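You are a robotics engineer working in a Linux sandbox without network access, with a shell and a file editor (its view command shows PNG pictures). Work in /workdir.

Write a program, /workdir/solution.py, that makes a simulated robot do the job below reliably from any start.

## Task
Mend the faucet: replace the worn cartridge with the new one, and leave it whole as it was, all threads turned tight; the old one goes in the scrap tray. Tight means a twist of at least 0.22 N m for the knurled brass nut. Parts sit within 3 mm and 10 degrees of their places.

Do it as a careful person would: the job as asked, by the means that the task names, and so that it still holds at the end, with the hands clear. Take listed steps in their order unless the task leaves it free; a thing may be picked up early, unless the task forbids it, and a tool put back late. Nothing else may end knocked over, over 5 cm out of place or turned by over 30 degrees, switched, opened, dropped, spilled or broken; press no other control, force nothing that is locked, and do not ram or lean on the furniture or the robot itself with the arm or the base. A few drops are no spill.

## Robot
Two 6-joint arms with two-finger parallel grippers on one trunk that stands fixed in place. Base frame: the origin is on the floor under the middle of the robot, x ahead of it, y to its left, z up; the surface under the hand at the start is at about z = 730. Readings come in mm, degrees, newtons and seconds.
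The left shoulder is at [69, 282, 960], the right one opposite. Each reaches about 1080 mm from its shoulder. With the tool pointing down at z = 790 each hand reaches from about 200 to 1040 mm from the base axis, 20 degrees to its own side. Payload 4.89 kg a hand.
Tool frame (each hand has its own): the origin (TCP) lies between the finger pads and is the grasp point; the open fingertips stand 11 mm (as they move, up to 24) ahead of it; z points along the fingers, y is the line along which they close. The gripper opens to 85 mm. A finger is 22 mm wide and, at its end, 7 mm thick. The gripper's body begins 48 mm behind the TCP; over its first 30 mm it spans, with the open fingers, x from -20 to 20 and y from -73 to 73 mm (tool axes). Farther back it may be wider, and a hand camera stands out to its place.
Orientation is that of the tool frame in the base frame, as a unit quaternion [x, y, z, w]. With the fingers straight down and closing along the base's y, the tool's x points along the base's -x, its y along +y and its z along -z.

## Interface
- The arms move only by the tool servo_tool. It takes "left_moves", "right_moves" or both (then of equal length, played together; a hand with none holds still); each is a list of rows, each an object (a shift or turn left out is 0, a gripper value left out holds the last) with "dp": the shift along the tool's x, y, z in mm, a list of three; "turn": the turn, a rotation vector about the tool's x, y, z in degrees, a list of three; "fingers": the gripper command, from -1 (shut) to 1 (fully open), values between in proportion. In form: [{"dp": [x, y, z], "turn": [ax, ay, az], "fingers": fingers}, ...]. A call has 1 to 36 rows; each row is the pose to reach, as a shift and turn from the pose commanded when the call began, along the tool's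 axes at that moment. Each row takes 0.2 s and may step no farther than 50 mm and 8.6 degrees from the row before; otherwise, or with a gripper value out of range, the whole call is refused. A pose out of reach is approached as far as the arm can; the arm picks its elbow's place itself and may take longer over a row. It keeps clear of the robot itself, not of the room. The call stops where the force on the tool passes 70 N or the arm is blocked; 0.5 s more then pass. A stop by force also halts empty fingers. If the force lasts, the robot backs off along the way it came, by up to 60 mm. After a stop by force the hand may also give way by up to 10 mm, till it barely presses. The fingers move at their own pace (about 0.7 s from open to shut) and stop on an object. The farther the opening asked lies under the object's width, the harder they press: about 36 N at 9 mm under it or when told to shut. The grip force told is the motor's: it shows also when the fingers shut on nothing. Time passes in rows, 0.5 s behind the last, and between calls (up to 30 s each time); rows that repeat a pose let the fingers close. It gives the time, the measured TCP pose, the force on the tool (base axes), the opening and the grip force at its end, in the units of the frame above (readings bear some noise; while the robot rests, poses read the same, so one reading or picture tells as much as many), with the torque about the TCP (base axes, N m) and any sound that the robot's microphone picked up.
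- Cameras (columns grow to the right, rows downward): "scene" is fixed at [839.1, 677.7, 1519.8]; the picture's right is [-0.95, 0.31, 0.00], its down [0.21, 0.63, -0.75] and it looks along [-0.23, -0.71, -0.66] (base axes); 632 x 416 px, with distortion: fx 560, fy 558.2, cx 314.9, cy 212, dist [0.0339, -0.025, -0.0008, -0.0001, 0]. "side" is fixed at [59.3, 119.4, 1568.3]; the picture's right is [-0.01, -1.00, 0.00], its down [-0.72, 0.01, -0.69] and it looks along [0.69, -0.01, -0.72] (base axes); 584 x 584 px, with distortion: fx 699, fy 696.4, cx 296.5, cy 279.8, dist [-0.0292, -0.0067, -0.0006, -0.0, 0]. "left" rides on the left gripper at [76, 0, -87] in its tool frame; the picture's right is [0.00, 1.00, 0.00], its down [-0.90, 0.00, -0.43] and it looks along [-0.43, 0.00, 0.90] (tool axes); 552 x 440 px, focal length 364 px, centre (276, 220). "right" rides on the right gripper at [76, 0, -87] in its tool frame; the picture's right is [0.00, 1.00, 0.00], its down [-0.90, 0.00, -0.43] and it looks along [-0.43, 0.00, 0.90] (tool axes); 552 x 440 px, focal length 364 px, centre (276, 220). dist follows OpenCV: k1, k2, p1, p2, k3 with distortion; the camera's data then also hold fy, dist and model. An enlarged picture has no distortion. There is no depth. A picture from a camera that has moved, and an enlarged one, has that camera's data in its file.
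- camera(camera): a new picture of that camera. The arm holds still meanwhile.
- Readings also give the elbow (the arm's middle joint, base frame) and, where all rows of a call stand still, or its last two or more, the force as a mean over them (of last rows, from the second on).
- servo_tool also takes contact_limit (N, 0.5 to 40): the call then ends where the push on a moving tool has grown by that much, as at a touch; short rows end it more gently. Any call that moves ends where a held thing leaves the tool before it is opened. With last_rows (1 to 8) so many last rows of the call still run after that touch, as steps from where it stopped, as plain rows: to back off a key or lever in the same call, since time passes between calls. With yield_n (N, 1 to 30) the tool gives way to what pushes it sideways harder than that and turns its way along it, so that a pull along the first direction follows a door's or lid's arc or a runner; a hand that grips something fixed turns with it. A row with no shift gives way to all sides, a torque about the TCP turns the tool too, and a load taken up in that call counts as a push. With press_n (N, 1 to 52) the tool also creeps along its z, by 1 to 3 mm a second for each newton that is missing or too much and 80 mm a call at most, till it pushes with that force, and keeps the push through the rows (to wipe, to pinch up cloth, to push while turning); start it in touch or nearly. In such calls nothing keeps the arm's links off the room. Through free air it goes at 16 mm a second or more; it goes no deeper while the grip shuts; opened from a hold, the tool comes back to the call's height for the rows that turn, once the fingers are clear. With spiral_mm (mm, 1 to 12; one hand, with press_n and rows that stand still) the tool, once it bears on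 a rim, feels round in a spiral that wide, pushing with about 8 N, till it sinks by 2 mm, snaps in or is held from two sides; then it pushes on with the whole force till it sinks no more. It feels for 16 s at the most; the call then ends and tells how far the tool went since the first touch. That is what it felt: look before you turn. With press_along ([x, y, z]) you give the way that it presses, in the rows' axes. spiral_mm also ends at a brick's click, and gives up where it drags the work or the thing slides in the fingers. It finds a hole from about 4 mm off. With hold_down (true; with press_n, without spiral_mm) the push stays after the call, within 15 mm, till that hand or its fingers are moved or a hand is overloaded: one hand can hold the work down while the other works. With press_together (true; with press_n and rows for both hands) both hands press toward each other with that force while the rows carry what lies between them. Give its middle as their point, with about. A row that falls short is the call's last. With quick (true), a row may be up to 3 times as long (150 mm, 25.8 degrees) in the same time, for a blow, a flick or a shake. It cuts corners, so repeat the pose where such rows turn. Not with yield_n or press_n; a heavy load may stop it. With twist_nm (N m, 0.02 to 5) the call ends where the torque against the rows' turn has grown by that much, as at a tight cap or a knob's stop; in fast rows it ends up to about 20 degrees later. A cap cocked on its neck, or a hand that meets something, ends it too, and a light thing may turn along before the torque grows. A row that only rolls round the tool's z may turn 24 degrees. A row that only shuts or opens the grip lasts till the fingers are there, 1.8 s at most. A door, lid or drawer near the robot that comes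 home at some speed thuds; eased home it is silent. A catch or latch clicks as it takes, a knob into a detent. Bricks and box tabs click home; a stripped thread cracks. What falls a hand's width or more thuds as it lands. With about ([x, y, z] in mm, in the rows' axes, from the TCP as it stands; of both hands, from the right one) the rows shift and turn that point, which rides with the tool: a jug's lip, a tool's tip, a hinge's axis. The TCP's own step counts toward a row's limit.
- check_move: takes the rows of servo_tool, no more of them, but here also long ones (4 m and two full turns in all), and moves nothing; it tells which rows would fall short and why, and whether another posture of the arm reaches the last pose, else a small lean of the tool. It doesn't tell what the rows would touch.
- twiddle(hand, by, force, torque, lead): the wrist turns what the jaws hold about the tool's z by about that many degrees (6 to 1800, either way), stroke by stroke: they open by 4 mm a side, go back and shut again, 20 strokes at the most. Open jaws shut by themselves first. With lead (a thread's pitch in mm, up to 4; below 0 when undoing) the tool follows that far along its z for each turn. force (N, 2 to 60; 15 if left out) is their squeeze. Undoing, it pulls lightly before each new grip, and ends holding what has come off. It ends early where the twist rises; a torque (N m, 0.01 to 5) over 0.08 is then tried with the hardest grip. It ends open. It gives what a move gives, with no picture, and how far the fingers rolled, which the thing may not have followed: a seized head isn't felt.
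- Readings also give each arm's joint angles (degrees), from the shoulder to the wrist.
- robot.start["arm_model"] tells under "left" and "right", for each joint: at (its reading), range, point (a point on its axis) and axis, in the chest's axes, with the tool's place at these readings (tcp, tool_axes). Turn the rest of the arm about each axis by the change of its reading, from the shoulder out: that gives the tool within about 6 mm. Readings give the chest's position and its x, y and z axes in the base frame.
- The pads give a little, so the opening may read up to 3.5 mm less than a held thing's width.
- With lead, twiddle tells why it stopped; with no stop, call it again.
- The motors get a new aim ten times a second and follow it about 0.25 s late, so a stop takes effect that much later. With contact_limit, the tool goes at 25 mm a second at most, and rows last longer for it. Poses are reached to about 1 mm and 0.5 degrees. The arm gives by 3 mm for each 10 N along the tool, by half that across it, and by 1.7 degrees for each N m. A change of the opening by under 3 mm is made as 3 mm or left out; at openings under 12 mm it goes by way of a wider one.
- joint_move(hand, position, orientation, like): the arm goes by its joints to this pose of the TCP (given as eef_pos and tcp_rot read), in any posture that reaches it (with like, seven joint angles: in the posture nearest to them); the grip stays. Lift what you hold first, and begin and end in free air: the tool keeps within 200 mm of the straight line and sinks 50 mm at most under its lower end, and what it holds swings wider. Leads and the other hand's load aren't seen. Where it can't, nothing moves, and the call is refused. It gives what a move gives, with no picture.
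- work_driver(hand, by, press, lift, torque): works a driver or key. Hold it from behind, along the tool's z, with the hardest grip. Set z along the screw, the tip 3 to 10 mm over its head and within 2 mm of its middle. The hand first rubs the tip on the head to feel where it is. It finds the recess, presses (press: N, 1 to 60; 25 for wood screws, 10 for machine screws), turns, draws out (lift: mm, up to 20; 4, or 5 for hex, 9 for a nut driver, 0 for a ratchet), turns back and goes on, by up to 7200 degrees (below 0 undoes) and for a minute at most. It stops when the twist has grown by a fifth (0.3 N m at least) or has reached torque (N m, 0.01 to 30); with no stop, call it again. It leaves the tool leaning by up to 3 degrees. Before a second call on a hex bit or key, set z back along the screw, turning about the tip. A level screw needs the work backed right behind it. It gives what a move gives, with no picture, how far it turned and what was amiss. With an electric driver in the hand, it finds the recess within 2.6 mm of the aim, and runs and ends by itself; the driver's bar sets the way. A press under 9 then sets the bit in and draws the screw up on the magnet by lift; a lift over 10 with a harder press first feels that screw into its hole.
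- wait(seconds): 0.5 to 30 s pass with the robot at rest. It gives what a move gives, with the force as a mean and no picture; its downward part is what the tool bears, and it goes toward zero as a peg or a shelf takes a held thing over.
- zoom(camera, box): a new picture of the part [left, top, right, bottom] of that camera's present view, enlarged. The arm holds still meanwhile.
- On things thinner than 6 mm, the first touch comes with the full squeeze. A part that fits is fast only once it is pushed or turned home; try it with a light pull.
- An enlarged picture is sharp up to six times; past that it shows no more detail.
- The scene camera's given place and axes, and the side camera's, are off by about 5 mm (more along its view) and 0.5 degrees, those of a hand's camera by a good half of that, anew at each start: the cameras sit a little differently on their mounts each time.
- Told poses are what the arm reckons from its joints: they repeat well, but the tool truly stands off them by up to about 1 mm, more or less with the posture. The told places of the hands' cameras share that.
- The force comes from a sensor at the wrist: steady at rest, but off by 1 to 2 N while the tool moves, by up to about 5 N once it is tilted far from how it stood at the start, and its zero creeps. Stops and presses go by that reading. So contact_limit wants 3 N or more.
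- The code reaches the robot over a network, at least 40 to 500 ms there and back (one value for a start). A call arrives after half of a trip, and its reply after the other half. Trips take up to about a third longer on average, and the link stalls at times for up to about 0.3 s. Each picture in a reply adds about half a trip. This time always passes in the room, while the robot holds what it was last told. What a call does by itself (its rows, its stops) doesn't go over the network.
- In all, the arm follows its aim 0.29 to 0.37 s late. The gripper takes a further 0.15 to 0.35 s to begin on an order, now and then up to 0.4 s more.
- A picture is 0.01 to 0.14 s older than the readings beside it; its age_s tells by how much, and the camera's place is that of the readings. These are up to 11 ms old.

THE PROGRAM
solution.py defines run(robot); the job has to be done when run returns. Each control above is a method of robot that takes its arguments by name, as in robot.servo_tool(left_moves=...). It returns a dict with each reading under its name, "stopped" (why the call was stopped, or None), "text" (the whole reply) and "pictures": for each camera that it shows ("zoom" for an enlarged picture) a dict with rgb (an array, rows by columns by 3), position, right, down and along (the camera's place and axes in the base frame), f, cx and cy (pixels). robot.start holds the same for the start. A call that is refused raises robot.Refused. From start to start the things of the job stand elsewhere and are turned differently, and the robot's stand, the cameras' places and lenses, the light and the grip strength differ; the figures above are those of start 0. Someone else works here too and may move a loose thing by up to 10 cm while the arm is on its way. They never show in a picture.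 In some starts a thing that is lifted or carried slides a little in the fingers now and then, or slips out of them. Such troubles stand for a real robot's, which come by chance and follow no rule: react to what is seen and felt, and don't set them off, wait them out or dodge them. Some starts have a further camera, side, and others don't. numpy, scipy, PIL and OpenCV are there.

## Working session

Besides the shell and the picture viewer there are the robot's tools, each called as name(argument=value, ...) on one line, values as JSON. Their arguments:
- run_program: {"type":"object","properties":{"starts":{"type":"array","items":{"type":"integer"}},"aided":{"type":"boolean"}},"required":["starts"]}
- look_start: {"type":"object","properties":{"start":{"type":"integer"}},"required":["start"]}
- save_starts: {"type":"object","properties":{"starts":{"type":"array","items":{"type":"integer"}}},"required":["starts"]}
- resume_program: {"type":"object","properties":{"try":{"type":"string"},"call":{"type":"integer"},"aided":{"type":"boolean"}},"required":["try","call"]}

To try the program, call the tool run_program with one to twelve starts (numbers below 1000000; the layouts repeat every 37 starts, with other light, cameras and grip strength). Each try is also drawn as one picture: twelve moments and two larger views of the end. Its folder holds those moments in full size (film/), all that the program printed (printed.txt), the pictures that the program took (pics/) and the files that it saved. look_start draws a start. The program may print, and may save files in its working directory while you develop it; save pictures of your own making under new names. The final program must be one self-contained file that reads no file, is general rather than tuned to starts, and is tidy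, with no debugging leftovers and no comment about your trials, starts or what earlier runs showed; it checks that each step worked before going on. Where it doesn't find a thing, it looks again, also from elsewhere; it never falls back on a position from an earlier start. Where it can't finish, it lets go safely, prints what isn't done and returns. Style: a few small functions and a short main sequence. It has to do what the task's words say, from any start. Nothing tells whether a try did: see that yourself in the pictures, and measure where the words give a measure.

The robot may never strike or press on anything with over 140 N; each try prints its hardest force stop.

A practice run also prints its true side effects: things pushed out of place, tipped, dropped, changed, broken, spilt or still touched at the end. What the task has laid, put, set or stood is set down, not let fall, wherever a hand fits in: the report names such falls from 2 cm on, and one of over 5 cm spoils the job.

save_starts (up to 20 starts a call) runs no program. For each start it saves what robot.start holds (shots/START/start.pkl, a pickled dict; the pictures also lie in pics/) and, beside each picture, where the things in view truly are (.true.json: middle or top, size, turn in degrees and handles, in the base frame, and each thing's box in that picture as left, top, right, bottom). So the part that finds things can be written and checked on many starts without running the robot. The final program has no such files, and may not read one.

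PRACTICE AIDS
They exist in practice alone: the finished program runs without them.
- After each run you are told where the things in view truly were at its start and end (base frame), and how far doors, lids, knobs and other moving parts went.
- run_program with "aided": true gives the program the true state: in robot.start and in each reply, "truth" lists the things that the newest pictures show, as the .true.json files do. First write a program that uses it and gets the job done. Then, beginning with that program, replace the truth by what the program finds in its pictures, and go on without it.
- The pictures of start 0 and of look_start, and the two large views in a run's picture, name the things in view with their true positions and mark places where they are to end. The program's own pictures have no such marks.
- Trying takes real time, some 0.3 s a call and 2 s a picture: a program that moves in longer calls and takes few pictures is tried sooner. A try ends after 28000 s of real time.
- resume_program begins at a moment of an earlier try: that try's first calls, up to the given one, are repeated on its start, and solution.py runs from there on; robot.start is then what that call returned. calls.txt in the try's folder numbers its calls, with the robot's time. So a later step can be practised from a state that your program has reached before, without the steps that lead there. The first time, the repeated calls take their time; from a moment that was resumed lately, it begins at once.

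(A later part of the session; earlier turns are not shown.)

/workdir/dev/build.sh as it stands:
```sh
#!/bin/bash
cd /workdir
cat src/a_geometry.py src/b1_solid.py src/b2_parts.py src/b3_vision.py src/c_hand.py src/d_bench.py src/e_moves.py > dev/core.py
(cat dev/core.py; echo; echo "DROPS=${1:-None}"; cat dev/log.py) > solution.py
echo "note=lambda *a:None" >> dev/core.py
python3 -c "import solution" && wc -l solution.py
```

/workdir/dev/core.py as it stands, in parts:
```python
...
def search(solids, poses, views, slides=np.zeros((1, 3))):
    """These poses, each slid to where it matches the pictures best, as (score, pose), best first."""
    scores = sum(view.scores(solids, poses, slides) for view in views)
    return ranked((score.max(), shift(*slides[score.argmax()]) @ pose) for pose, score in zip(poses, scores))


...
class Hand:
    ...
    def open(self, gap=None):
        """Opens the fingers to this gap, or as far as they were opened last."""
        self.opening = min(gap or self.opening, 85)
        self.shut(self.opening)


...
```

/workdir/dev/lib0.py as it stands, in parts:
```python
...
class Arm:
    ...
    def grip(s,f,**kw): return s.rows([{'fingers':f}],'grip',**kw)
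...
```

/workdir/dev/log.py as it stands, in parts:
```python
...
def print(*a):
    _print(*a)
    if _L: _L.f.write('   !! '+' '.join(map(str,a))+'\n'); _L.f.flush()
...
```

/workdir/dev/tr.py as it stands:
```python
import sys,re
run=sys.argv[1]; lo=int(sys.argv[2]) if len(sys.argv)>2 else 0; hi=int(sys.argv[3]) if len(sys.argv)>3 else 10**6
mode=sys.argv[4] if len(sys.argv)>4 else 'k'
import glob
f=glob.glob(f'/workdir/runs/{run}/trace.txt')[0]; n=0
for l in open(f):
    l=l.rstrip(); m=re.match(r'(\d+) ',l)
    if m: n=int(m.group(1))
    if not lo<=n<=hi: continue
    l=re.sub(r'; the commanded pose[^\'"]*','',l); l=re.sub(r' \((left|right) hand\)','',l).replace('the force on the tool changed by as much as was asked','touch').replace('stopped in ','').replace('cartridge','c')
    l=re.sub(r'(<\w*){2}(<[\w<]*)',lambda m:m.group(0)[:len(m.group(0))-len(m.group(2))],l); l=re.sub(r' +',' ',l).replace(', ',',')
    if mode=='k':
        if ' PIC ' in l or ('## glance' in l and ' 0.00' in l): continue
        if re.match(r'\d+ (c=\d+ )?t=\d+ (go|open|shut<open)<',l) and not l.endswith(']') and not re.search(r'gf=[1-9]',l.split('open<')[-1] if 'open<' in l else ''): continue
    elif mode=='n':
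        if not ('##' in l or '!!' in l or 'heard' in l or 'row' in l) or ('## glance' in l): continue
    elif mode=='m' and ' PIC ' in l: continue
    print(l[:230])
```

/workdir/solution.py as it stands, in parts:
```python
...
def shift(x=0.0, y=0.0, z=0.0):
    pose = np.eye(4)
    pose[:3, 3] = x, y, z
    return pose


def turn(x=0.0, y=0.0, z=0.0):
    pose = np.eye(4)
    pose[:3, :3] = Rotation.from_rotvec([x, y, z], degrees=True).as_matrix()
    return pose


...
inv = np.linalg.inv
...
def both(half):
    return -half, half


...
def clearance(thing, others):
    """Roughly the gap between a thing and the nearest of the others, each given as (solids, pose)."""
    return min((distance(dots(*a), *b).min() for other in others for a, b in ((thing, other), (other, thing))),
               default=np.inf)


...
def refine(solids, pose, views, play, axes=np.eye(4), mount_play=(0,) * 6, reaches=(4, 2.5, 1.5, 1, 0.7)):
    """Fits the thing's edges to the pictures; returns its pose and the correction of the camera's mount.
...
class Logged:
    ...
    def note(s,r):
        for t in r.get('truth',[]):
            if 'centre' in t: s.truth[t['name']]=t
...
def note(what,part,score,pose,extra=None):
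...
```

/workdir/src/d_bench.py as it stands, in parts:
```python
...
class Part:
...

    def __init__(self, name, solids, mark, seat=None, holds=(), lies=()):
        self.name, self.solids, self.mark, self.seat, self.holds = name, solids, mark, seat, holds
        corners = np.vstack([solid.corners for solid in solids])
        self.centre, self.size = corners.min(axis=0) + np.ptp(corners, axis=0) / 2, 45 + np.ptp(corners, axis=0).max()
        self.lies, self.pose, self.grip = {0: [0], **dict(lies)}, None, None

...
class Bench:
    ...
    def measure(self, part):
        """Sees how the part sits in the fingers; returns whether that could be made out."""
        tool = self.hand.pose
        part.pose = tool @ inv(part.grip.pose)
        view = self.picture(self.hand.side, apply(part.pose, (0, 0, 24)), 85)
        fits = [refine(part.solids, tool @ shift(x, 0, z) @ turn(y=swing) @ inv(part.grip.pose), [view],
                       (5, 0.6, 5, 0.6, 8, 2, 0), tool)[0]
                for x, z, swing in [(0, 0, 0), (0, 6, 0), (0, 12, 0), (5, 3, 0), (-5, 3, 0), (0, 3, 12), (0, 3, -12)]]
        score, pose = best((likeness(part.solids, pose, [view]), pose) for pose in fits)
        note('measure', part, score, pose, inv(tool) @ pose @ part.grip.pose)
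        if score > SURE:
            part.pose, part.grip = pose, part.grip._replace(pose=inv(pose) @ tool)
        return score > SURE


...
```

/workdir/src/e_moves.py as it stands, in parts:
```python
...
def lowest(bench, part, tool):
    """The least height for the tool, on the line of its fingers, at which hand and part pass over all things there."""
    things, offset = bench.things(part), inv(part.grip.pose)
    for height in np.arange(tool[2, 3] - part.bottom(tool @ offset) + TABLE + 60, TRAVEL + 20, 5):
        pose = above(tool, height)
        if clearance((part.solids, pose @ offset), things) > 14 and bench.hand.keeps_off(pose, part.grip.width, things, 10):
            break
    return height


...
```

```bash
cd /workdir; python3 dev/drops.py '01[5-9]*' | grep -i real; cat dev/drops.py
```

```text
82 REAL unscre at (0, 0) z184: [nut true (0, 1) z106 t0] s0.83 f0.80/t0 ->  a move was stopped: SABOTAGE: the held thin
82 REAL unscre at (0, 0) z151: [nut true (-1, 1) z106 t0] s0.70 f0.78/t0 [nut true (123, 33) z14 t0] c0.69 g0.00 c0.84 ->  a move was stopped: SABOTAGE: the held thin
226 REAL go<push_on at (0, 0) z208: [handle true (-39, -1) z144 t0] s0.74 f0.83/t0 g0.00 c0.84 c0.81 ->    !! The faucet is mended.
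81 REAL unscre at (0, 0) z184: [nut true (3, 1) z111 t14] s0.60 f0.80/t13 g0.00 c0.72 c0.62 g0.00 c0.85 ->  the new cartridge is not where it was.
167 REAL take at (75, -129) z184: [nut true (65, -136) z14 t0] s0.81 f0.71/t0 g0.00 c0.73 c0.75 g0.00 c0.84 ->    !! The faucet is mended.
214 REAL go<push_on at (0, 0) z212: [handle true (-39, 0) z144 t0] s0.70 f0.77/t0 g0.00 c0.81 ->  a move was stopped: stopped in row 3 (right
247 REAL go<push_on at (0, 0) z214: [handle true (-39, 0) z144 t0] s0.70 f0.76/t0 g0.00 c0.82 c0.80 ->    !! The faucet is mended.
252 REAL go<push_on at (0, 0) z210: [handle true (-39, 1) z144 t0] s0.57 f0.68/t0 g0.00 c0.71 c0.71 ->    !! The faucet is mended.
101 REAL take at (0, 0) z179: [worn true (1, 1) z111 t0] s0.78 f0.92/t0 g0.00 c0.84 c0.56 c0.74 g0.00 ->    !! The faucet is mended.
141 REAL take at (114, -64) z197: [new true (114, -62) z35 t0] s0.69 f0.80/t0 g0.00 c0.81 c0.92 g0.00 c0.72 ->  the nut does not sit in its place.
357 REAL go<push_on at (1, 0) z209: [handle true (-37, 0) z142 t2] s0.68 f0.64/t2 g0.00 c0.64 ->  a move was stopped: stopped in row 1 (left 
376 REAL take at (0, 1) z183: [handle true (-87, 192) z34 t89] s0.45 f0.31/t90 s0.45 f0.46/t92 s0.45 f0.39/t166 s0.44 ->  the handle cannot be gripped where it lies.
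121 REAL take at (95, 158) z106: [worn true (94, 163) z35 t0] s0.76 f0.90/t0 g20.00 c0.86 ->  a move was stopped: stopped in row 11 (righ
140 REAL take at (91, 158) z108: [worn true (93, 165) z35 t0] s0.77 f0.91/t0 g20.00 c0.87 c0.52 c0.69 g25.00 ->  a move was stopped: stopped in row 7 (right
209 REAL insert at (16, 25) z197: [new true (51, 78) z35 t0] s0.73 f0.82/t0 g0.00 c0.79 c0.90 g0.00 c0.59 ->    !! The faucet is mended.
83 REAL park at (126, 34) z184: [nut true (169, -68) z14 t0] s0.56 f0.62/t0 [worn true (2, 0) z111 t0] g0.00 c0.87 ->  a move was stopped: stopped in row 12 (left
104 REAL take at (0, 0) z181: [worn true (3, 0) z111 t0] s0.82 f0.91/t0 g0.00 c0.88 c0.59 c0.72 g0.00 ->  a move was stopped: stopped in row 4 (left 
144 REAL take at (86, -149) z197: [new true (62, -206) z16 t90] s0.74 f0.78/t90 g90.00 c0.88 s0.68 f0.77/t90 g90.00 ->    !! The faucet is mended.
142 REAL take at (19, -213) z201: [new true (10, -210) z35 t0] s0.80 f0.85/t0 g10.00 c0.83 s0.65 f0.83/t0 g0.00 ->  a move was stopped: stopped in row 5 (left 
258 REAL push_o at (-4, -12) z216: [handle true (-179, -200) z18 t172] s0.44 f0.27/t92 s0.37 f0.70/t172 ->  the handle cannot be gripped where it lies.
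243 REAL lift at (-124, 75) z178: [nut true (-129, 94) z14 t0] f0.97/t1 g54.00 c0.94 ->  a move was stopped: SABOTAGE: the held thin
43 REAL set_do at (38, -125) z182: [handle true (159, -240) z18 t90] f0.33/t84 f0.51/t103 g48.00 c0.15 ->  the handle is not where it was.
105 REAL move_a at (-145, 83) z110: [worn true (-121, 140) z16 t90] f0.50/t91 g35.00 c0.52 f0.86/t74 c0.54 g9.00 c0.91 ->    !! The faucet is mended.
190 REAL lift at (37, -135) z176: [handle true (1, -121) z28 t0] f0.88/t1 g48.00 c0.87 c0.88 ->    !! The faucet is mended.
119 REAL take at (-26, -159) z62: [new true (-31, -173) z35 t0] f0.93/t0 g35.00 c0.90 c0.92 g9.00 c0.92 c0.91 ->  a move was stopped: stopped in row 12 (left
169 REAL take at (-144, 82) z54: [nut true (-143, 82) z14 t0] f0.97/t1 g54.00 c0.94 c0.89 g48.00 c0.88 c0.85 ->    !! The faucet is mended.
162 REAL lift at (104, 0) z197: [new true (183, -67) z16 t90] f0.14/t96 f0.17/t77 f0.90/t90 ->  the new cartridge cannot be gripped where i
88 REAL set_do at (-143, -82) z84: [nut true (-143, -80) z14 t0] f0.97/t1 [worn true (2, 0) z111 t0] g9.00 c0.88 c0.91 c0.65 g9.00 c0.91 ->  a move was stopped: stopped in row 4 (left 
124 REAL put_on at (60, -3) z195: [new true (105, -75) z16 t90] f0.13/t88 f0.85/t90 g35.00 c0.87 ->  a move was stopped: SABOTAGE: the held thin
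110 REAL set_do at (56, -101) z104: [handle true (-27, -92) z18 t90] f0.83/t90 g48.00 c0.80 f0.85/t90 g48.00 c0.85 f0.92/t0 ->  a move was stopped: SABOTAGE: the held thin
290 REAL take at (-4, -113) z54: [nut true (-10, -115) z14 t0] f0.96/t1 g54.00 c0.95 c0.90 g48.00 c0.90 c0.91 ->    !! The faucet is mended.
45 REAL set_do at (30, -96) z181: [handle true (23, -80) z28 t0] f0.88/t0 [nut true (-83, -145) z14 t0] c0.94 [worn true (2, -1) z111 t0] g9.00 c0.89 ->  a move was stopped: SABOTAGE: the held thin
251 REAL lift at (-78, -2) z135: [worn true (-99, -91) z17 t90] f0.45/t87 f0.81/t90 [worn true (-149, -75) z17 t90] f0.49/t163 f0.80/t90 g35.00 c0.86 f0.85/t90 ->  a move was stopped: SABOTAGE: the held thin
473 REAL put_on at (46, -104) z182: [handle true (192, -97) z15 t176] f0.31/t172 f0.90/t176 g48.00 c0.80 f0.85/t172 g48.00 c0.84 ->  a move was stopped: stopped in row 12 (righ
530 REAL set_do at (123, -184) z170: [handle true (136, -98) z18 t172] f0.86/t172 g48.00 c0.83 f0.85/t172 g48.00 c0.84 f0.82/t90 ->    !! The faucet is mended.
86 REAL set_do at (0, 125) z84: [nut true (1, 124) z14 t0] f0.96/t1 g9.00 [worn true (2, 1) z111 t0] c0.91 c0.90 g9.00 c0.92 c0.76 ->  a move was stopped: SABOTAGE: the held thin
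219 REAL lift at (1, 123) z84: [nut true (13, 114) z14 t0] f0.95/t1 g54.00 c0.94 c0.89 g48.00 c0.88 ->  a move was stopped: SABOTAGE: the held thin
294 REAL set_do at (83, 142) z98: [new true (80, 145) z35 t0] f0.92/t0 g9.00 c0.93 c0.90 g54.00 c0.94 ->  a move was stopped: SABOTAGE: the held thin
261 REAL lift at (75, -158) z84: [nut true (78, -162) z14 t0] f0.97/t1 g54.00 c0.93 c0.89 g48.00 c0.84 c0.89 ->    !! The faucet is mended.
# after each loss of a part: where it truly lay, and what the program found
import sys,re,glob,pickle,numpy as np
sys.path.insert(0,'/workdir/dev')
NM={'handle':'faucet handle','nut':'knurled brass nut','worn':'worn cartridge','new':'new cartridge'}
for run in sorted(sum((glob.glob(f'/workdir/runs/{a}') for a in sys.argv[1:]),[])):
    L=open(run+'/trace.txt').read().split('\n'); m=[l for l in L if '## faucet faucet' in l][-1]
    fx,fy=map(float,re.search(r'p=\[ *(\S+) +(\S+)',m).groups()); fa=np.radians(float(re.search(r'yaw=(\S+)',m).group(1)))
    loc=lambda x,y:(round(np.cos(fa)*(x-fx)+np.sin(fa)*(y-fy)),round(-np.sin(fa)*(x-fx)+np.cos(fa)*(y-fy)))
    print('==',run.split('/')[-1])
    for i,l in enumerate(L):
        if '!!' in l and 'left the tool' in l:
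            p=eval(re.search(r'p=(\[.*?\])',L[i-1]).group(1)); st=re.search(r't=\d+ (\S+)',L[i-1]).group(1); out=f"{L[i-1].split()[0]} {'sab' if 'SAB' in l else 'REAL'} {st.split('<')[2][:6] if st.count('<')>1 else st} at {loc(*p[:2])} z{p[2]-730:.0f}:"; n=0; tr=None
            for k in L[i+1:]:
                if '!!' in k: out+=' -> '+k.split('mishap:')[-1][:44]; break
                g=re.search(r'## (sighted|find|confirm|grip) (\w+)\D*([-\d.]+)(.*)',k)
                if g and n<7:
                    t=re.search(r'TRUE (\[.*?\]) (\S+) t(\d+)',k); n+=1
                    if t and (t.group(0)!=tr) and n<4: c=eval(t.group(1)); out+=f" [{g.group(2)} true {loc(*c[:2])} z{c[2]-730:.0f} t{t.group(3)}]"; tr=t.group(0)
                    tl=re.search(r'tilt=(\S+)',k); out+=f" {g.group(1)[0]}{g.group(3)}"+(f"/t{float(tl.group(1)):.0f}" if tl and g.group(1)=='find' else '')
            print(out)
```

```bash
cd /workdir; python3 dev/tr.py 020_start5 180 225 k | cut -c1-200 | head -50; echo; python3 dev/tr.py 020_start14 195 240 k | cut -c1-200
```

```text
 ## measure new c 0.82 p=[759.8 -12.5 850.6] yaw=90.5 tilt=0.6 d=[-0.57 -1.49 0.34] r=[-0.25 0.34 -0.83] TRUE [760.0,-9.0,886.0] 90 t0
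185 c=61 t=418 feel<put_on_faucet<insert r p=[759.6,-9.7,880.9] F=[-1.9,-1.2,8.1] Tz=0.02 gap=8.7 gf=49.5 q7=22.3
 ## lowered new c -0.43 p=[760.2 -11.2 805.6] yaw=89.6 tilt=0.0 TRUE [760.0,-8.0,841.0] 89 t0
187 c=61 t=422 draw_back<let_go<put_on_faucet r p=[758.6,-9.0,967.4] F=[0.0,-0.5,-0.4] Tz=-0.04 gap=20.8 gf=0.1 q7=22.2
 ## confirm new c 0.91 p=[759.5 -11.3 805.9] yaw=88.5 tilt=0.0 TRUE [760.0,-8.0,841.0] 89 t0
 ## seat new c 1.00 p=[759.5 -11.3 805.9] yaw=88.5 tilt=0.0 d=[ 0.2 0.22 -0.14] r=[ 0. 0. -1.14] TRUE [760.0,-8.0,841.0] 89 t0
 ## grip nut 54.00 p=[689. 114.3 754. ] yaw=-149.4 tilt=0.0 TRUE [689.0,116.0,744.0] -105 t0
 ## confirm nut 0.94 p=[688.9 114.5 730. ] yaw=2.3 tilt=0.0 TRUE [689.0,116.0,744.0] -105 t0
193 c=61 t=433 take<fetch<put_on_faucet r p=[688.4,114.7,757.1] F=[-0.7,-0.2,0.3] Tz=-0.01 gap=66.7 gf=0.0 q7=-1.5
195 c=61 t=436 shut<take<fetch r p=[688.6,114.8,754.3] F=[-0.5,-0.5,0.3] Tz=0.01 gap=0.0 gf=40.2 q7=-1.5
 !! A mishap: the nut is not in the fingers.
197 c=61 t=441 draw_back<let_go<free_hand r p=[689.1,114.6,968.4] F=[-0.2,-0.2,-0.5] Tz=-0.01 gap=66.3 gf=0.2 q7=-1.5
 ## find nut 0.08 p=[652.9 98. 792.8] yaw=-24.5 tilt=92.0 TRUE [601.0,141.0,744.0] -105 t0
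 ## find nut 0.96 p=[600.9 139.2 729.4] yaw=94.4 tilt=0.9 TRUE [601.0,141.0,744.0] -105 t0
 ## grip nut 54.00 p=[600.6 139. 754. ] yaw=-145.6 tilt=0.0 TRUE [601.0,141.0,744.0] -105 t0
 ## confirm nut 0.94 p=[600.5 139.1 730. ] yaw=95.4 tilt=0.0 TRUE [601.0,141.0,744.0] -105 t0
221 c=76 t=513 take<fetch<put_on_faucet r p=[600.4,138.7,757.1] F=[-0.2,-0.2,0.1] Tz=-0.01 gap=66.3 gf=0.1 q7=0.5
223 c=76 t=516 shut<take<fetch r p=[600.0,139.0,754.4] F=[0.1,-0.7,0.4] Tz=-0.01 gap=53.3 gf=49.5 q7=0.5

 ## confirm handle 0.88 p=[781.7 160.1 730. ] yaw=89.9 tilt=0.0 TRUE [781.0,122.0,758.0] 90 t0
199 c=44 t=467 take<fetch<put_on_faucet l p=[782.0,159.8,754.5] F=[0.0,0.0,0.1] Tz=0.0 gap=60.8 gf=0.0 q7=-80.3
201 c=44 t=470 shut<take<fetch l p=[782.0,159.7,751.8] F=[-0.5,0.2,0.3] Tz=-0.01 gap=48.0 gf=47.4 q7=-80.3
 ## measure handle 0.19 p=[661.1 95.2 890.8] yaw=85.5 tilt=7.4 d=[ 7.75 -0. -0.32] r=[-0.3 -7.02 4.4 ] TRUE [661.0,54.0,902.0] 90 t0
 !! A mishap: the handle sits askew in the fingers.
 ## measure handle 0.17 p=[784.8 130.2 777.7] yaw=89.4 tilt=1.3 d=[ 0.72 0.54 12.32] r=[0.46 1.55 0.54] TRUE [784.0,93.0,802.0] 90 t0
211 c=45 t=492 feel<set_down<park l p=[786.1,128.7,768.2] F=[-0.5,0.5,0.8] Tz=-0.01 gap=48.0 gf=46.8 q7=-77.6 ["row 6: touch's line,as far along as th"]
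213 c=45 t=495 draw_back<let_go<set_down l p=[786.2,128.3,967.8] F=[-0.1,0.3,-0.9] Tz=-0.03 gap=60.5 gf=0.1 q7=-77.5
 ## confirm handle 0.15 p=[786.2 128.6 746.2] yaw=89.3 tilt=0.4 TRUE [786.0,93.0,758.0] 90 t0
 ## find handle 0.89 p=[787.7 130.8 730.2] yaw=90.3 tilt=2.2 TRUE [786.0,93.0,758.0] 90 t0
 ## find handle 0.89 p=[787.6 130.5 730.5] yaw=90.2 tilt=2.2 TRUE [786.0,93.0,758.0] 90 t0
 ## grip handle 48.00 p=[786.8 131. 752. ] yaw=90.2 tilt=0.0 TRUE [786.0,93.0,758.0] 90 t0
 ## confirm handle 0.89 p=[786.4 131.4 730. ] yaw=89.9 tilt=0.0 TRUE [786.0,93.0,758.0] 90 t0
229 c=67 t=544 take<fetch<put_on_faucet l p=[786.9,131.7,754.6] F=[-0.3,0.4,0.1] Tz=-0.01 gap=60.5 gf=0.0 q7=-78.1
234 c=67 t=551 shut<take<fetch l p=[786.4,131.2,752.3] F=[-0.3,0.3,-0.2] Tz=-0.01 gap=48.0 gf=47.2 q7=-78.5
237 c=68 t=558 go<carry<put_on_faucet l p=[723.5,110.9,895.3] F=[0.2,0.4,-0.2] Tz=-0.02 gap=37.6 gf=0.0 q7=-75.7 ['heard: thud','row 9: the held thing left the tool']
 !! A mishap: a move was stopped: row 9: the held thing left the tool
239 c=68 t=561 draw_back<let_go<free_hand l p=[722.9,110.9,968.0] F=[0.0,0.0,-0.9] Tz=-0.03 gap=60.0 gf=0.0 q7=-75.8
```

```bash
cd /workdir; python3 - <<'E'
import glob,re,numpy as np
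for f in sorted(glob.glob('runs/0[12]*/trace.txt')):
    if f<'runs/016': continue
    for l in open(f):
        m=re.search(r'## measure (\w+)\D*([\d.]+).* d=\[(.*?)\] r=\[(.*?)\]',l)
        if m:
            d=np.array(m.group(3).split(),float); r=np.array(m.group(4).split(),float)
            if np.linalg.norm(d)>3.5 or float(m.group(2))<.55 or np.linalg.norm(r)>6: print(f[5:16],m.group(1),m.group(2),d,r)
E
grep -h "A mishap" runs/01[89]*/printed.txt runs/020*/printed.txt | sed 's/row [0-9]*//; s/left hand\|right hand//' | sort | uniq -c | sort -rn
```

```text
016_start4/ new 0.82 [-0.32 -0.13  5.09] [ 0.   -0.16 -0.11]
016_start5/ nut 0.82 [0.27 1.43 5.02] [ 0.08 -0.85  0.26]
016_start5/ worn 0.85 [ 5.65 -0.34 -6.37] [-0.27 -4.88 -2.29]
016_start6/ new 0.83 [-1.12 -1.2  14.27] [-0.88 -1.11 -0.28]
016_start6/ new 0.74 [ 2.03 -1.03 12.64] [ 0.83  1.43 -0.43]
016_start9/ new 0.88 [ 1.23 -0.74  5.41] [ 0.01 -1.23 -0.12]
017_start0/ nut 0.93 [-1.43 -0.99  3.26] [0.12 1.62 0.3 ]
017_start11 nut 0.51 [-0.37 -1.87  4.45] [ -1.   -11.4   -4.13]
018_start21 new 0.87 [-4.06  0.48  2.15] [ 0.46  1.26 -1.98]
018_start28 handle 0.88 [ 0.86 -0.44 10.47] [-0.25  0.64 -0.42]
018_start3/ worn 0.89 [ 0.02 -0.9   5.21] [-0.58 -0.68  0.24]
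019_start10 new 0.91 [-2.45  1.77  2.27] [-1.66 -0.78 -1.62]
019_start20 worn 0.88 [ 0.35 -2.59  2.57] [-0.18 -0.93  0.15]
019_start20 handle 0.89 [-0.81  1.07  4.95] [ 0.75 -2.5   0.14]
019_start25 new 0.92 [-2.05  0.37  3.65] [-0.72 -0.87 -0.54]
019_start26 new 0.68 [-4.23  0.07 -0.78] [-0.06  2.51 -1.49]
019_start5/ nut 0.91 [ 1.99 -1.44 -0.59] [ 0.11 -7.4  -0.2 ]
019_start7/ worn 0.88 [-4.23 -2.23  0.54] [0.38 4.22 0.79]
020_start14 handle 0.19 [ 7.75 -0.   -0.32] [-0.3  -7.02  4.4 ]
020_start14 handle 0.17 [ 0.72  0.54 12.32] [0.46 1.55 0.54]
020_start14 handle 0.87 [-1.12 -0.16  0.62] [-0.1   6.01 -2.56]
020_start25 worn 0.89 [-0.41 -0.92  4.55] [ 0.02 -0.1  -0.37]
020_start25 new 0.75 [-1.36  1.28  6.13] [ 0.5  -0.37 -0.58]
020_start25 new 0.91 [ 0.06 -0.03  4.61] [ 0.21 -0.59 -0.11]
020_start5/ new 0.82 [-0.03 -0.59  6.62] [ 1.71 -0.06  4.29]
     27 A mishap: a move was stopped: SABOTAGE: the held thing left the tool.
     26 A mishap: a move was stopped: stopped in  (): the held thing left the tool; the commanded pose is now the measured one.
     17 A mishap: the handle is nowhere to be seen.
      7 A mishap: the handle is not where it was.
      5 A mishap: the nut is nowhere to be seen.
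      5 A mishap: the new cartridge cannot be gripped where it lies.
      5 A mishap: the handle cannot be gripped where it lies.
      4 A mishap: the new cartridge is not where it was.
      3 A mishap: the nut is not in the fingers.
      3 A mishap: a move was stopped: out of reach.
      2 A mishap: the worn cartridge is not where it was.
      2 A mishap: the handle can be neither gripped nor pushed where it lies.
      1 A mishap: the worn cartridge slipped out.
      1 A mishap: the handle sits askew in the fingers.
      1 A mishap: no grip on the new cartridge suits its place.
```

```bash
cd /workdir; python3 - <<'E'
import re
p='src/e_moves.py'; s=open(p).read()
s=s.replace("if clearance((part.solids, pose @ offset), things) > 14 and","if clearance((part.solids, pose @ offset), things) > 17 and")
open(p,'w').write(s)
p='src/d_bench.py'; s=open(p).read()
old="""        fits = [refine(part.solids, tool @ shift(x, 0, z) @ turn(y=swing) @ inv(part.grip.pose), [view],
                       (5, 0.6, 5, 0.6, 8, 2, 0), tool)[0]
                for x, z, swing in [(0, 0, 0), (0, 6, 0), (0, 12, 0), (5, 3, 0), (-5, 3, 0), (0, 3, 12), (0, 3, -12)]]
"""
new="""        slides = [shift(z=z) for z in range(0, 21, 5)] + [shift(x, 0, 3) for x in both(5)] + [turn(y=a) for a in both(12)]
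        fits = [refine(part.solids, tool @ slide @ inv(part.grip.pose), [view], (5, 0.6, 5, 0.6, 8, 2, 0), tool)[0]
                for slide in slides]
"""
assert old in s
s=s.replace(old,new); open(p,'w').write(s)
E
cat > src/0_head.py <<'E'
"""Mends the faucet: takes handle and nut off, swaps the worn cartridge for the new one, and puts nut and handle back.

Things are found by fitting their shapes to the cameras' pictures. Every step is checked by sight, touch or sound;
after a mishap the part is looked for again and the step begins afresh.
"""

E
cat > dev/final.py <<'E'
import re,ast,sys
src=''.join(open('/workdir/src/'+n+'.py').read() for n in '0_head a_geometry b1_solid b2_parts b3_vision c_hand d_bench e_moves'.split())
src=re.sub(r'(?m)^ *note\(.*\n','',src)
src=re.sub(r'(?m)^( +)result = (part\.seek\(.*\))\n +return result\n',r'\1return \2\n',src)
assert 'note(' not in src
tree=ast.parse(src)
names=[n.id for n in ast.walk(tree) if isinstance(n,ast.Name)]+[n.attr for n in ast.walk(tree) if isinstance(n,ast.Attribute)]
loads={n.id for n in ast.walk(tree) if isinstance(n,ast.Name) and isinstance(n.ctx,ast.Load)}|{n.attr for n in ast.walk(tree) if isinstance(n,ast.Attribute) and isinstance(n.ctx,ast.Load)}
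for n in ast.walk(tree):
    if isinstance(n,(ast.FunctionDef,ast.ClassDef)) and n.name not in loads and n.name not in('run','__init__'): print('unused def',n.name)
    if isinstance(n,ast.alias) and (n.asname or n.name) not in loads: print('unused import',n.name)
    if isinstance(n,ast.Name) and isinstance(n.ctx,ast.Store) and n.id not in loads and n.id!='_': print('unused name',n.id,n.lineno)
    if isinstance(n,ast.Attribute) and isinstance(n.ctx,ast.Store) and n.attr not in loads: print('unused attr',n.attr,n.lineno)
    if isinstance(n,ast.FunctionDef):
        l={m.id for m in ast.walk(n) if isinstance(m,ast.Name) and isinstance(m.ctx,ast.Load)}
        for m in ast.walk(n):
            if isinstance(m,ast.Name) and isinstance(m.ctx,ast.Store) and m.id not in l and m.id!='_': print('unused local',n.name,m.id)
        for a in n.args.args:
            if a.arg not in l and a.arg!='self': print('unused arg',n.name,a.arg)
L=src.split('\n'); print(len(L),'lines; over 125:',[i+1 for i,l in enumerate(L) if len(l)>125])
open(sys.argv[1] if len(sys.argv)>1 else '/workdir/solution.py','w').write(src)
E
python3 dev/final.py; python3 -c "import solution"; python3 -c "import mujoco" ; cp -r src old/src_v4
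```

```text
unused local scores score
unused local scores score
unused local scores score
unused local scores score
1303 lines; over 125: [328, 630, 683, 697, 897]
```

run_program(starts=[36,30,31,32,33,34,35,101,102,103,104,105], aided=false)

```text
start 36: the simulator could not run this start; take another

start 30: the program ran to its end; ended at 476 s after 219 calls; force stops 0; side effects: none; picture: runs/021_start30/film.png
truly, at the start (base frame, mm): new cartridge middle [799.0, 229.0, 765.0], turned 75.0 degrees; knurled brass nut middle [686.0, 106.0, 831.0], turned -135.0 degrees; faucet handle middle [713.0, 79.0, 874.0], turned -135.0 degrees; scrap tray top [536.0, 42.0, 734.0], turned -151.0 degrees; faucet leaflet middle [900.0, -140.0, 987.0], turned -135.0 degrees; scrap tray middle [536.0, 42.0, 745.0], turned -151.0 degrees
truly, at the end (base frame, mm): new cartridge middle [685.0, 107.0, 841.0], turned -136.0 degrees; knurled brass nut middle [686.0, 106.0, 831.0], turned 96.0 degrees; faucet handle middle [713.0, 79.0, 874.0], turned -135.0 degrees; worn cartridge middle [536.0, 44.0, 769.0], turned -120.0 degrees; scrap tray top [536.0, 42.0, 734.0], turned -151.0 degrees
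truly, parts that move: spare battery catch slides from 0 (shut) to 4 (open) mm: -0 at the start, -0 to -0 on the way, -0 at the end
The faucet is mended.

start 31: the program ran to its end; ended at 500 s after 227 calls; force stops 0; side effects: none; picture: runs/021_start31/film.png
truly, at the start (base frame, mm): new cartridge middle [718.0, 129.0, 765.0], turned 171.0 degrees; knurled brass nut middle [544.0, 35.0, 831.0], turned -135.0 degrees; faucet handle middle [571.0, 8.0, 874.0], turned -135.0 degrees; scrap tray top [496.0, -124.0, 734.0], turned -127.0 degrees; faucet leaflet middle [773.0, -193.0, 987.0], turned -135.0 degrees; scrap tray middle [496.0, -124.0, 745.0], turned -127.0 degrees; blue breaker middle [668.0, 343.0, 764.0], turned -133.0 degrees; blue breaker middle [746.0, 265.0, 764.0], turned -135.0 degrees
truly, at the end (base frame, mm): new cartridge middle [544.0, 37.0, 841.0], turned -137.0 degrees; knurled brass nut middle [544.0, 35.0, 831.0], turned -16.0 degrees; faucet handle middle [571.0, 8.0, 874.0], turned -135.0 degrees; worn cartridge middle [495.0, -124.0, 769.0], turned -121.0 degrees; scrap tray top [496.0, -124.0, 734.0], turned -127.0 degrees
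truly, parts that move: spare battery catch slides from 0 (shut) to 4 (open) mm: -0 at the start, -0 to -0 on the way, -0 at the end
The faucet is mended.

start 32: the program ran to its end; ended at 492 s after 224 calls; force stops 1, the hardest at 70 N; side effects: none; picture: runs/021_start32/film.png
truly, at the start (base frame, mm): new cartridge middle [685.0, -69.0, 765.0], turned -79.0 degrees; knurled brass nut middle [610.0, -60.0, 831.0], turned -180.0 degrees; faucet handle middle [610.0, -98.0, 874.0], turned -180.0 degrees; scrap tray top [473.0, -14.0, 734.0], turned -157.0 degrees; faucet leaflet middle [610.0, -383.0, 987.0], turned -180.0 degrees; battery charger middle [530.0, -630.0, 826.0], turned 90.0 degrees; scrap tray middle [473.0, -14.0, 745.0], turned -157.0 degrees; spare battery catch middle [690.0, -580.0, 830.0], slid to -0.0 (shut 0.0, open 4.0)
truly, at the end (base frame, mm): new cartridge middle [611.0, -58.0, 841.0], turned 180.0 degrees; knurled brass nut middle [610.0, -60.0, 831.0], turned -21.0 degrees; faucet handle middle [610.0, -98.0, 874.0], turned -180.0 degrees; worn cartridge middle [473.0, -13.0, 769.0], turned 180.0 degrees; scrap tray top [473.0, -14.0, 734.0], turned -157.0 degrees; faucet leaflet middle [610.0, -383.0, 987.0], turned -180.0 degrees; battery charger middle [530.0, -630.0, 826.0], turned 90.0 degrees
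truly, parts that move: spare battery catch slides from 0 (shut) to 4 (open) mm: -0 at the start, -0 to -0 on the way, -0 at the end
The faucet is mended.

start 33: the program ran to its end; ended at 713 s after 314 calls; force stops 0; side effects: none; picture: runs/021_start33/film.png
truly, at the start (base frame, mm): new cartridge middle [799.0, 74.0, 765.0], turned -28.0 degrees; knurled brass nut middle [686.0, 35.0, 831.0], turned -135.0 degrees; faucet handle middle [713.0, 8.0, 874.0], turned -135.0 degrees; scrap tray top [682.0, -117.0, 734.0], turned -126.0 degrees; blue breaker middle [810.0, 343.0, 764.0], turned -133.0 degrees; scrap tray middle [682.0, -117.0, 745.0], turned -126.0 degrees; blue breaker middle [887.0, 265.0, 764.0], turned -135.0 degrees; white breaker middle [850.0, 383.0, 764.0], turned -136.0 degrees; faucet leaflet middle [935.0, -175.0, 987.0], turned -135.0 degrees
truly, at the end (base frame, mm): new cartridge middle [685.0, 36.0, 841.0], turned -135.0 degrees; knurled brass nut middle [686.0, 35.0, 831.0], turned 29.0 degrees; faucet handle middle [713.0, 9.0, 874.0], turned -135.0 degrees; worn cartridge middle [682.0, -117.0, 769.0], turned -120.0 degrees; scrap tray top [682.0, -117.0, 734.0], turned -126.0 degrees
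A mishap: a move was stopped: stopped in row 2 (left hand): the held thing left the tool; the commanded pose is now the measured one.
A mishap: a move was stopped: stopped in row 1 (left hand): the held thing left the tool; the commanded pose is now the measured one.
The faucet is mended.

start 34: the program ran to its end; ended at 514 s after 239 calls; force stops 0; side effects: none; picture: runs/021_start34/film.png
truly, at the start (base frame, mm): new cartridge middle [636.0, -556.0, 765.0], turned 74.0 degrees; knurled brass nut middle [560.0, -460.0, 831.0], turned -180.0 degrees; faucet handle middle [560.0, -498.0, 874.0], turned -180.0 degrees; scrap tray top [399.0, -559.0, 734.0], turned -174.0 degrees; faucet leaflet middle [560.0, -783.0, 987.0], turned -180.0 degrees; scrap tray middle [399.0, -559.0, 745.0], turned -174.0 degrees
truly, at the end (base frame, mm): new cartridge middle [560.0, -459.0, 841.0], turned 177.0 degrees; knurled brass nut middle [560.0, -460.0, 831.0], turned -34.0 degrees; faucet handle middle [560.0, -498.0, 874.0], turned 180.0 degrees; worn cartridge middle [398.0, -560.0, 769.0], turned 180.0 degrees; scrap tray top [399.0, -559.0, 734.0], turned -174.0 degrees
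truly, parts that move: spare battery catch slides from 0 (shut) to 4 (open) mm: -0 at the start, -0 to -0 on the way, -0 at the end
The faucet is mended.

start 35: the program ran to its end; ended at 579 s after 241 calls; force stops 0; side effects: none; picture: runs/021_start35/film.png
truly, at the start (base frame, mm): new cartridge middle [927.0, 55.0, 765.0], turned -38.0 degrees; knurled brass nut middle [757.0, -35.0, 831.0], turned -135.0 degrees; faucet handle middle [783.0, -62.0, 874.0], turned -135.0 degrees; scrap tray top [655.0, -141.0, 734.0], turned -153.0 degrees; scrap tray middle [655.0, -141.0, 745.0], turned -153.0 degrees
truly, at the end (base frame, mm): new cartridge middle [756.0, -35.0, 841.0], turned -135.0 degrees; knurled brass nut middle [757.0, -35.0, 831.0], turned 11.0 degrees; faucet handle middle [784.0, -62.0, 874.0], turned -135.0 degrees; worn cartridge middle [654.0, -141.0, 769.0], turned -120.0 degrees; scrap tray top [655.0, -141.0, 734.0], turned -153.0 degrees
The faucet is mended.

start 101: the program ran to its end; ended at 554 s after 232 calls; force stops 0; side effects: none; picture: runs/021_start101/film.png
truly, at the start (base frame, mm): new cartridge middle [845.0, 165.0, 765.0], turned 93.0 degrees; knurled brass nut middle [660.0, 90.0, 831.0], turned -180.0 degrees; faucet handle middle [660.0, 52.0, 874.0], turned -180.0 degrees; scrap tray top [487.0, 140.0, 734.0], turned 178.0 degrees; faucet leaflet middle [660.0, -234.0, 987.0], turned -180.0 degrees; battery charger middle [580.0, -480.0, 826.0], turned 90.0 degrees
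truly, at the end (base frame, mm): new cartridge middle [660.0, 91.0, 841.0], turned 180.0 degrees; knurled brass nut middle [660.0, 90.0, 831.0], turned 23.0 degrees; faucet handle middle [660.0, 52.0, 874.0], turned 180.0 degrees; worn cartridge middle [485.0, 141.0, 769.0], turned -180.0 degrees; scrap tray top [487.0, 140.0, 734.0], turned 178.0 degrees; faucet leaflet middle [660.0, -234.0, 987.0], turned -180.0 degrees; battery charger middle [580.0, -480.0, 826.0], turned 90.0 degrees
The faucet is mended.

start 102: the program ran to its end; ended at 526 s after 253 calls; force stops 1, the hardest at 70 N; side effects: none; picture: runs/021_start102/film.png
truly, at the start (base frame, mm): new cartridge middle [834.0, 210.0, 765.0], turned 78.0 degrees; knurled brass nut middle [686.0, 35.0, 831.0], turned -135.0 degrees; faucet handle middle [713.0, 8.0, 874.0], turned -135.0 degrees; scrap tray top [650.0, -141.0, 734.0], turned -116.0 degrees; scrap tray middle [650.0, -141.0, 745.0], turned -116.0 degrees; faucet leaflet middle [915.0, -193.0, 987.0], turned -135.0 degrees
truly, at the end (base frame, mm): new cartridge middle [685.0, 36.0, 841.0], turned -132.0 degrees; knurled brass nut middle [686.0, 35.0, 831.0], turned -49.0 degrees; faucet handle middle [713.0, 8.0, 874.0], turned -135.0 degrees; worn cartridge middle [650.0, -141.0, 769.0], turned -120.0 degrees; scrap tray top [650.0, -141.0, 734.0], turned -116.0 degrees
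truly, parts that move: spare battery catch slides from 0 (shut) to 4 (open) mm: -0 at the start, -0 to -0 on the way, -0 at the end
The faucet is mended.

start 103: the program ran to its end; ended at 628 s after 281 calls; force stops 0; side effects: none; picture: runs/021_start103/film.png
truly, at the start (base frame, mm): new cartridge middle [730.0, 148.0, 765.0], turned 30.0 degrees; knurled brass nut middle [651.0, 71.0, 831.0], turned -135.0 degrees; faucet handle middle [677.0, 44.0, 874.0], turned -135.0 degrees; scrap tray top [529.0, -54.0, 734.0], turned -137.0 degrees; scrap tray middle [529.0, -54.0, 745.0], turned -137.0 degrees; faucet leaflet middle [879.0, -158.0, 987.0], turned -135.0 degrees; blue breaker middle [774.0, 378.0, 764.0], turned -133.0 degrees
truly, at the end (base frame, mm): new cartridge middle [649.0, 72.0, 841.0], turned -136.0 degrees; knurled brass nut middle [651.0, 71.0, 831.0], turned 46.0 degrees; faucet handle middle [677.0, 44.0, 874.0], turned -135.0 degrees; worn cartridge middle [527.0, -53.0, 769.0], turned -120.0 degrees; scrap tray top [529.0, -54.0, 734.0], turned -137.0 degrees
A mishap: a move was stopped: stopped in row 2 (left hand): the held thing left the tool; the commanded pose is now the measured one.
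A mishap: a move was stopped: stopped in row 9 (left hand): the held thing left the tool; the commanded pose is now the measured one.
A mishap: a move was stopped: stopped in row 12 (left hand): the held thing left the tool; the commanded pose is now the measured one.
The faucet is mended.

start 104: the program ran to its end; ended at 526 s after 230 calls; force stops 0; side effects: none; picture: runs/021_start104/film.png
truly, at the start (base frame, mm): new cartridge middle [799.0, 229.0, 765.0], turned 75.0 degrees; knurled brass nut middle [686.0, 106.0, 831.0], turned -135.0 degrees; faucet handle middle [713.0, 79.0, 874.0], turned -135.0 degrees; scrap tray top [536.0, 42.0, 734.0], turned -151.0 degrees; faucet leaflet middle [900.0, -140.0, 987.0], turned -135.0 degrees; scrap tray middle [536.0, 42.0, 745.0], turned -151.0 degrees; blue breaker middle [810.0, 414.0, 764.0], turned -133.0 degrees
truly, at the end (base frame, mm): new cartridge middle [684.0, 107.0, 841.0], turned -140.0 degrees; knurled brass nut middle [686.0, 106.0, 831.0], turned 93.0 degrees; faucet handle middle [710.0, 78.0, 874.0], turned -138.0 degrees; worn cartridge middle [536.0, 43.0, 769.0], turned -150.0 degrees; scrap tray top [536.0, 42.0, 734.0], turned -151.0 degrees
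The faucet is mended.

start 105: the program ran to its end; ended at 703 s after 282 calls; force stops 0; side effects: none; picture: runs/021_start105/film.png
truly, at the start (base frame, mm): new cartridge middle [718.0, 129.0, 765.0], turned 171.0 degrees; knurled brass nut middle [544.0, 35.0, 831.0], turned -135.0 degrees; faucet handle middle [571.0, 8.0, 874.0], turned -135.0 degrees; scrap tray top [496.0, -124.0, 734.0], turned -127.0 degrees; faucet leaflet middle [773.0, -193.0, 987.0], turned -135.0 degrees; scrap tray middle [496.0, -124.0, 745.0], turned -127.0 degrees; blue breaker middle [668.0, 343.0, 764.0], turned -133.0 degrees; blue breaker middle [746.0, 265.0, 764.0], turned -135.0 degrees; white breaker middle [709.0, 383.0, 764.0], turned -136.0 degrees; red breaker middle [786.0, 305.0, 764.0], turned -135.0 degrees; red breaker middle [824.0, 187.0, 764.0], turned -137.0 degrees; red breaker middle [750.0, 424.0, 764.0], turned -137.0 degrees
truly, at the end (base frame, mm): new cartridge middle [543.0, 36.0, 841.0], turned -136.0 degrees; knurled brass nut middle [544.0, 35.0, 831.0], turned -13.0 degrees; faucet handle middle [571.0, 9.0, 874.0], turned -135.0 degrees; worn cartridge middle [496.0, -124.0, 769.0], turned -150.0 degrees; scrap tray top [496.0, -124.0, 734.0], turned -127.0 degrees
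truly, parts that move: spare battery catch slides from 0 (shut) to 4 (open) mm: -0 at the start, -0 to -0 on the way, -0 at the end
A mishap: a move was stopped: stopped in row 12 (left hand): the held thing left the tool; the commanded pose is now the measured one.
A mishap: the nut is not where it was.
The faucet is mended.
```

```bash
cd /workdir; cp solution.py old/solution_v4_final.py; ls runs/021_start32; head -c 600 runs/021_start32/calls.txt; grep -n -i "force\b\|stop" runs/021_start32/calls.txt | cut -c1-250 | head -30; echo; grep -n -i "stop" runs/021_start102/calls.txt | cut -c1-250 | head -30
```

```text
calls.txt
film
film.png
pics
printed.txt
solution.py
1 22.5 s zoom
2 22.7 s zoom
3 24.9 s zoom
4 28.2 s servo_tool
5 29.8 s servo_tool
6 32.8 s servo_tool
7 35.5 s servo_tool
8 40.7 s servo_tool
9 42.3 s servo_tool
10 42.5 s zoom
11 47.3 s servo_tool
12 47.4 s zoom
13 52.2 s servo_tool
14 52.4 s zoom
15 57.2 s servo_tool
16 57.3 s zoom
17 60.0 s servo_tool
18 60.0 s camera
19 64.6 s servo_tool
20 64.7 s camera
21 69.2 s servo_tool
22 69.3 s camera
23 73.9 s servo_tool
24 74.0 s camera
25 77.8 s servo_tool
26 77.9 s zoom
27 83.2 s servo_tool
28 84.4 s servo_tool
29 84.5 s zoom
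30 100.0 s servo_tool
31 100.1 s zoom
32 105.4 s servo_tool
33 106.6 s
```

```bash
cd /workdir; dev/build.sh
```

```text
1386 solution.py
```

run_program(starts=[32,102,104], aided=true)

```text
start 32: the program ran to its end; ended at 470 s after 219 calls; force stops 0; side effects: none; picture: runs/022_start32/film.png
truly, at the start (base frame, mm): new cartridge middle [685.0, -69.0, 765.0], turned -79.0 degrees; knurled brass nut middle [610.0, -60.0, 831.0], turned -180.0 degrees; faucet handle middle [610.0, -98.0, 874.0], turned -180.0 degrees; scrap tray top [473.0, -14.0, 734.0], turned -157.0 degrees; faucet leaflet middle [610.0, -383.0, 987.0], turned -180.0 degrees; battery charger middle [530.0, -630.0, 826.0], turned 90.0 degrees; scrap tray middle [473.0, -14.0, 745.0], turned -157.0 degrees; spare battery catch middle [690.0, -580.0, 830.0], slid to -0.0 (shut 0.0, open 4.0)
truly, at the end (base frame, mm): new cartridge middle [610.0, -58.0, 841.0], turned -180.0 degrees; knurled brass nut middle [610.0, -60.0, 831.0], turned -21.0 degrees; faucet handle middle [610.0, -98.0, 874.0], turned -180.0 degrees; worn cartridge middle [474.0, -14.0, 769.0], turned 180.0 degrees; scrap tray top [473.0, -14.0, 734.0], turned -157.0 degrees; faucet leaflet middle [610.0, -383.0, 987.0], turned -180.0 degrees; battery charger middle [530.0, -630.0, 826.0], turned 90.0 degrees
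truly, parts that move: spare battery catch slides from 0 (shut) to 4 (open) mm: -0 at the start, -0 to -0 on the way, -0 at the end
The faucet is mended.

start 102: the program ran to its end; ended at 494 s after 237 calls; force stops 0; side effects: none; picture: runs/022_start102/film.png
truly, at the start (base frame, mm): new cartridge middle [834.0, 210.0, 765.0], turned 78.0 degrees; knurled brass nut middle [686.0, 35.0, 831.0], turned -135.0 degrees; faucet handle middle [713.0, 8.0, 874.0], turned -135.0 degrees; scrap tray top [650.0, -141.0, 734.0], turned -116.0 degrees; scrap tray middle [650.0, -141.0, 745.0], turned -116.0 degrees; faucet leaflet middle [915.0, -193.0, 987.0], turned -135.0 degrees
truly, at the end (base frame, mm): new cartridge middle [685.0, 36.0, 841.0], turned -135.0 degrees; knurled brass nut middle [686.0, 35.0, 831.0], turned -55.0 degrees; faucet handle middle [713.0, 9.0, 874.0], turned -135.0 degrees; worn cartridge middle [649.0, -141.0, 769.0], turned -120.0 degrees; scrap tray top [650.0, -141.0, 734.0], turned -116.0 degrees
truly, parts that move: spare battery catch slides from 0 (shut) to 4 (open) mm: -0 at the start, -0 to -0 on the way, -0 at the end
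The faucet is mended.

start 104: the program ran to its end; ended at 564 s after 248 calls; force stops 1, the hardest at 70 N; side effects: none; picture: runs/022_start104/film.png
truly, at the start (base frame, mm): new cartridge middle [799.0, 229.0, 765.0], turned 75.0 degrees; knurled brass nut middle [686.0, 106.0, 831.0], turned -135.0 degrees; faucet handle middle [713.0, 79.0, 874.0], turned -135.0 degrees; scrap tray top [536.0, 42.0, 734.0], turned -151.0 degrees; faucet leaflet middle [900.0, -140.0, 987.0], turned -135.0 degrees; scrap tray middle [536.0, 42.0, 745.0], turned -151.0 degrees; blue breaker middle [810.0, 414.0, 764.0], turned -133.0 degrees
truly, at the end (base frame, mm): new cartridge middle [685.0, 107.0, 841.0], turned -133.0 degrees; knurled brass nut middle [686.0, 106.0, 831.0], turned 106.0 degrees; faucet handle middle [713.0, 79.0, 874.0], turned -135.0 degrees; worn cartridge middle [535.0, 43.0, 769.0], turned -120.0 degrees; scrap tray top [536.0, 42.0, 734.0], turned -151.0 degrees
A mishap: the nut is not where it was.
The faucet is mended.
```

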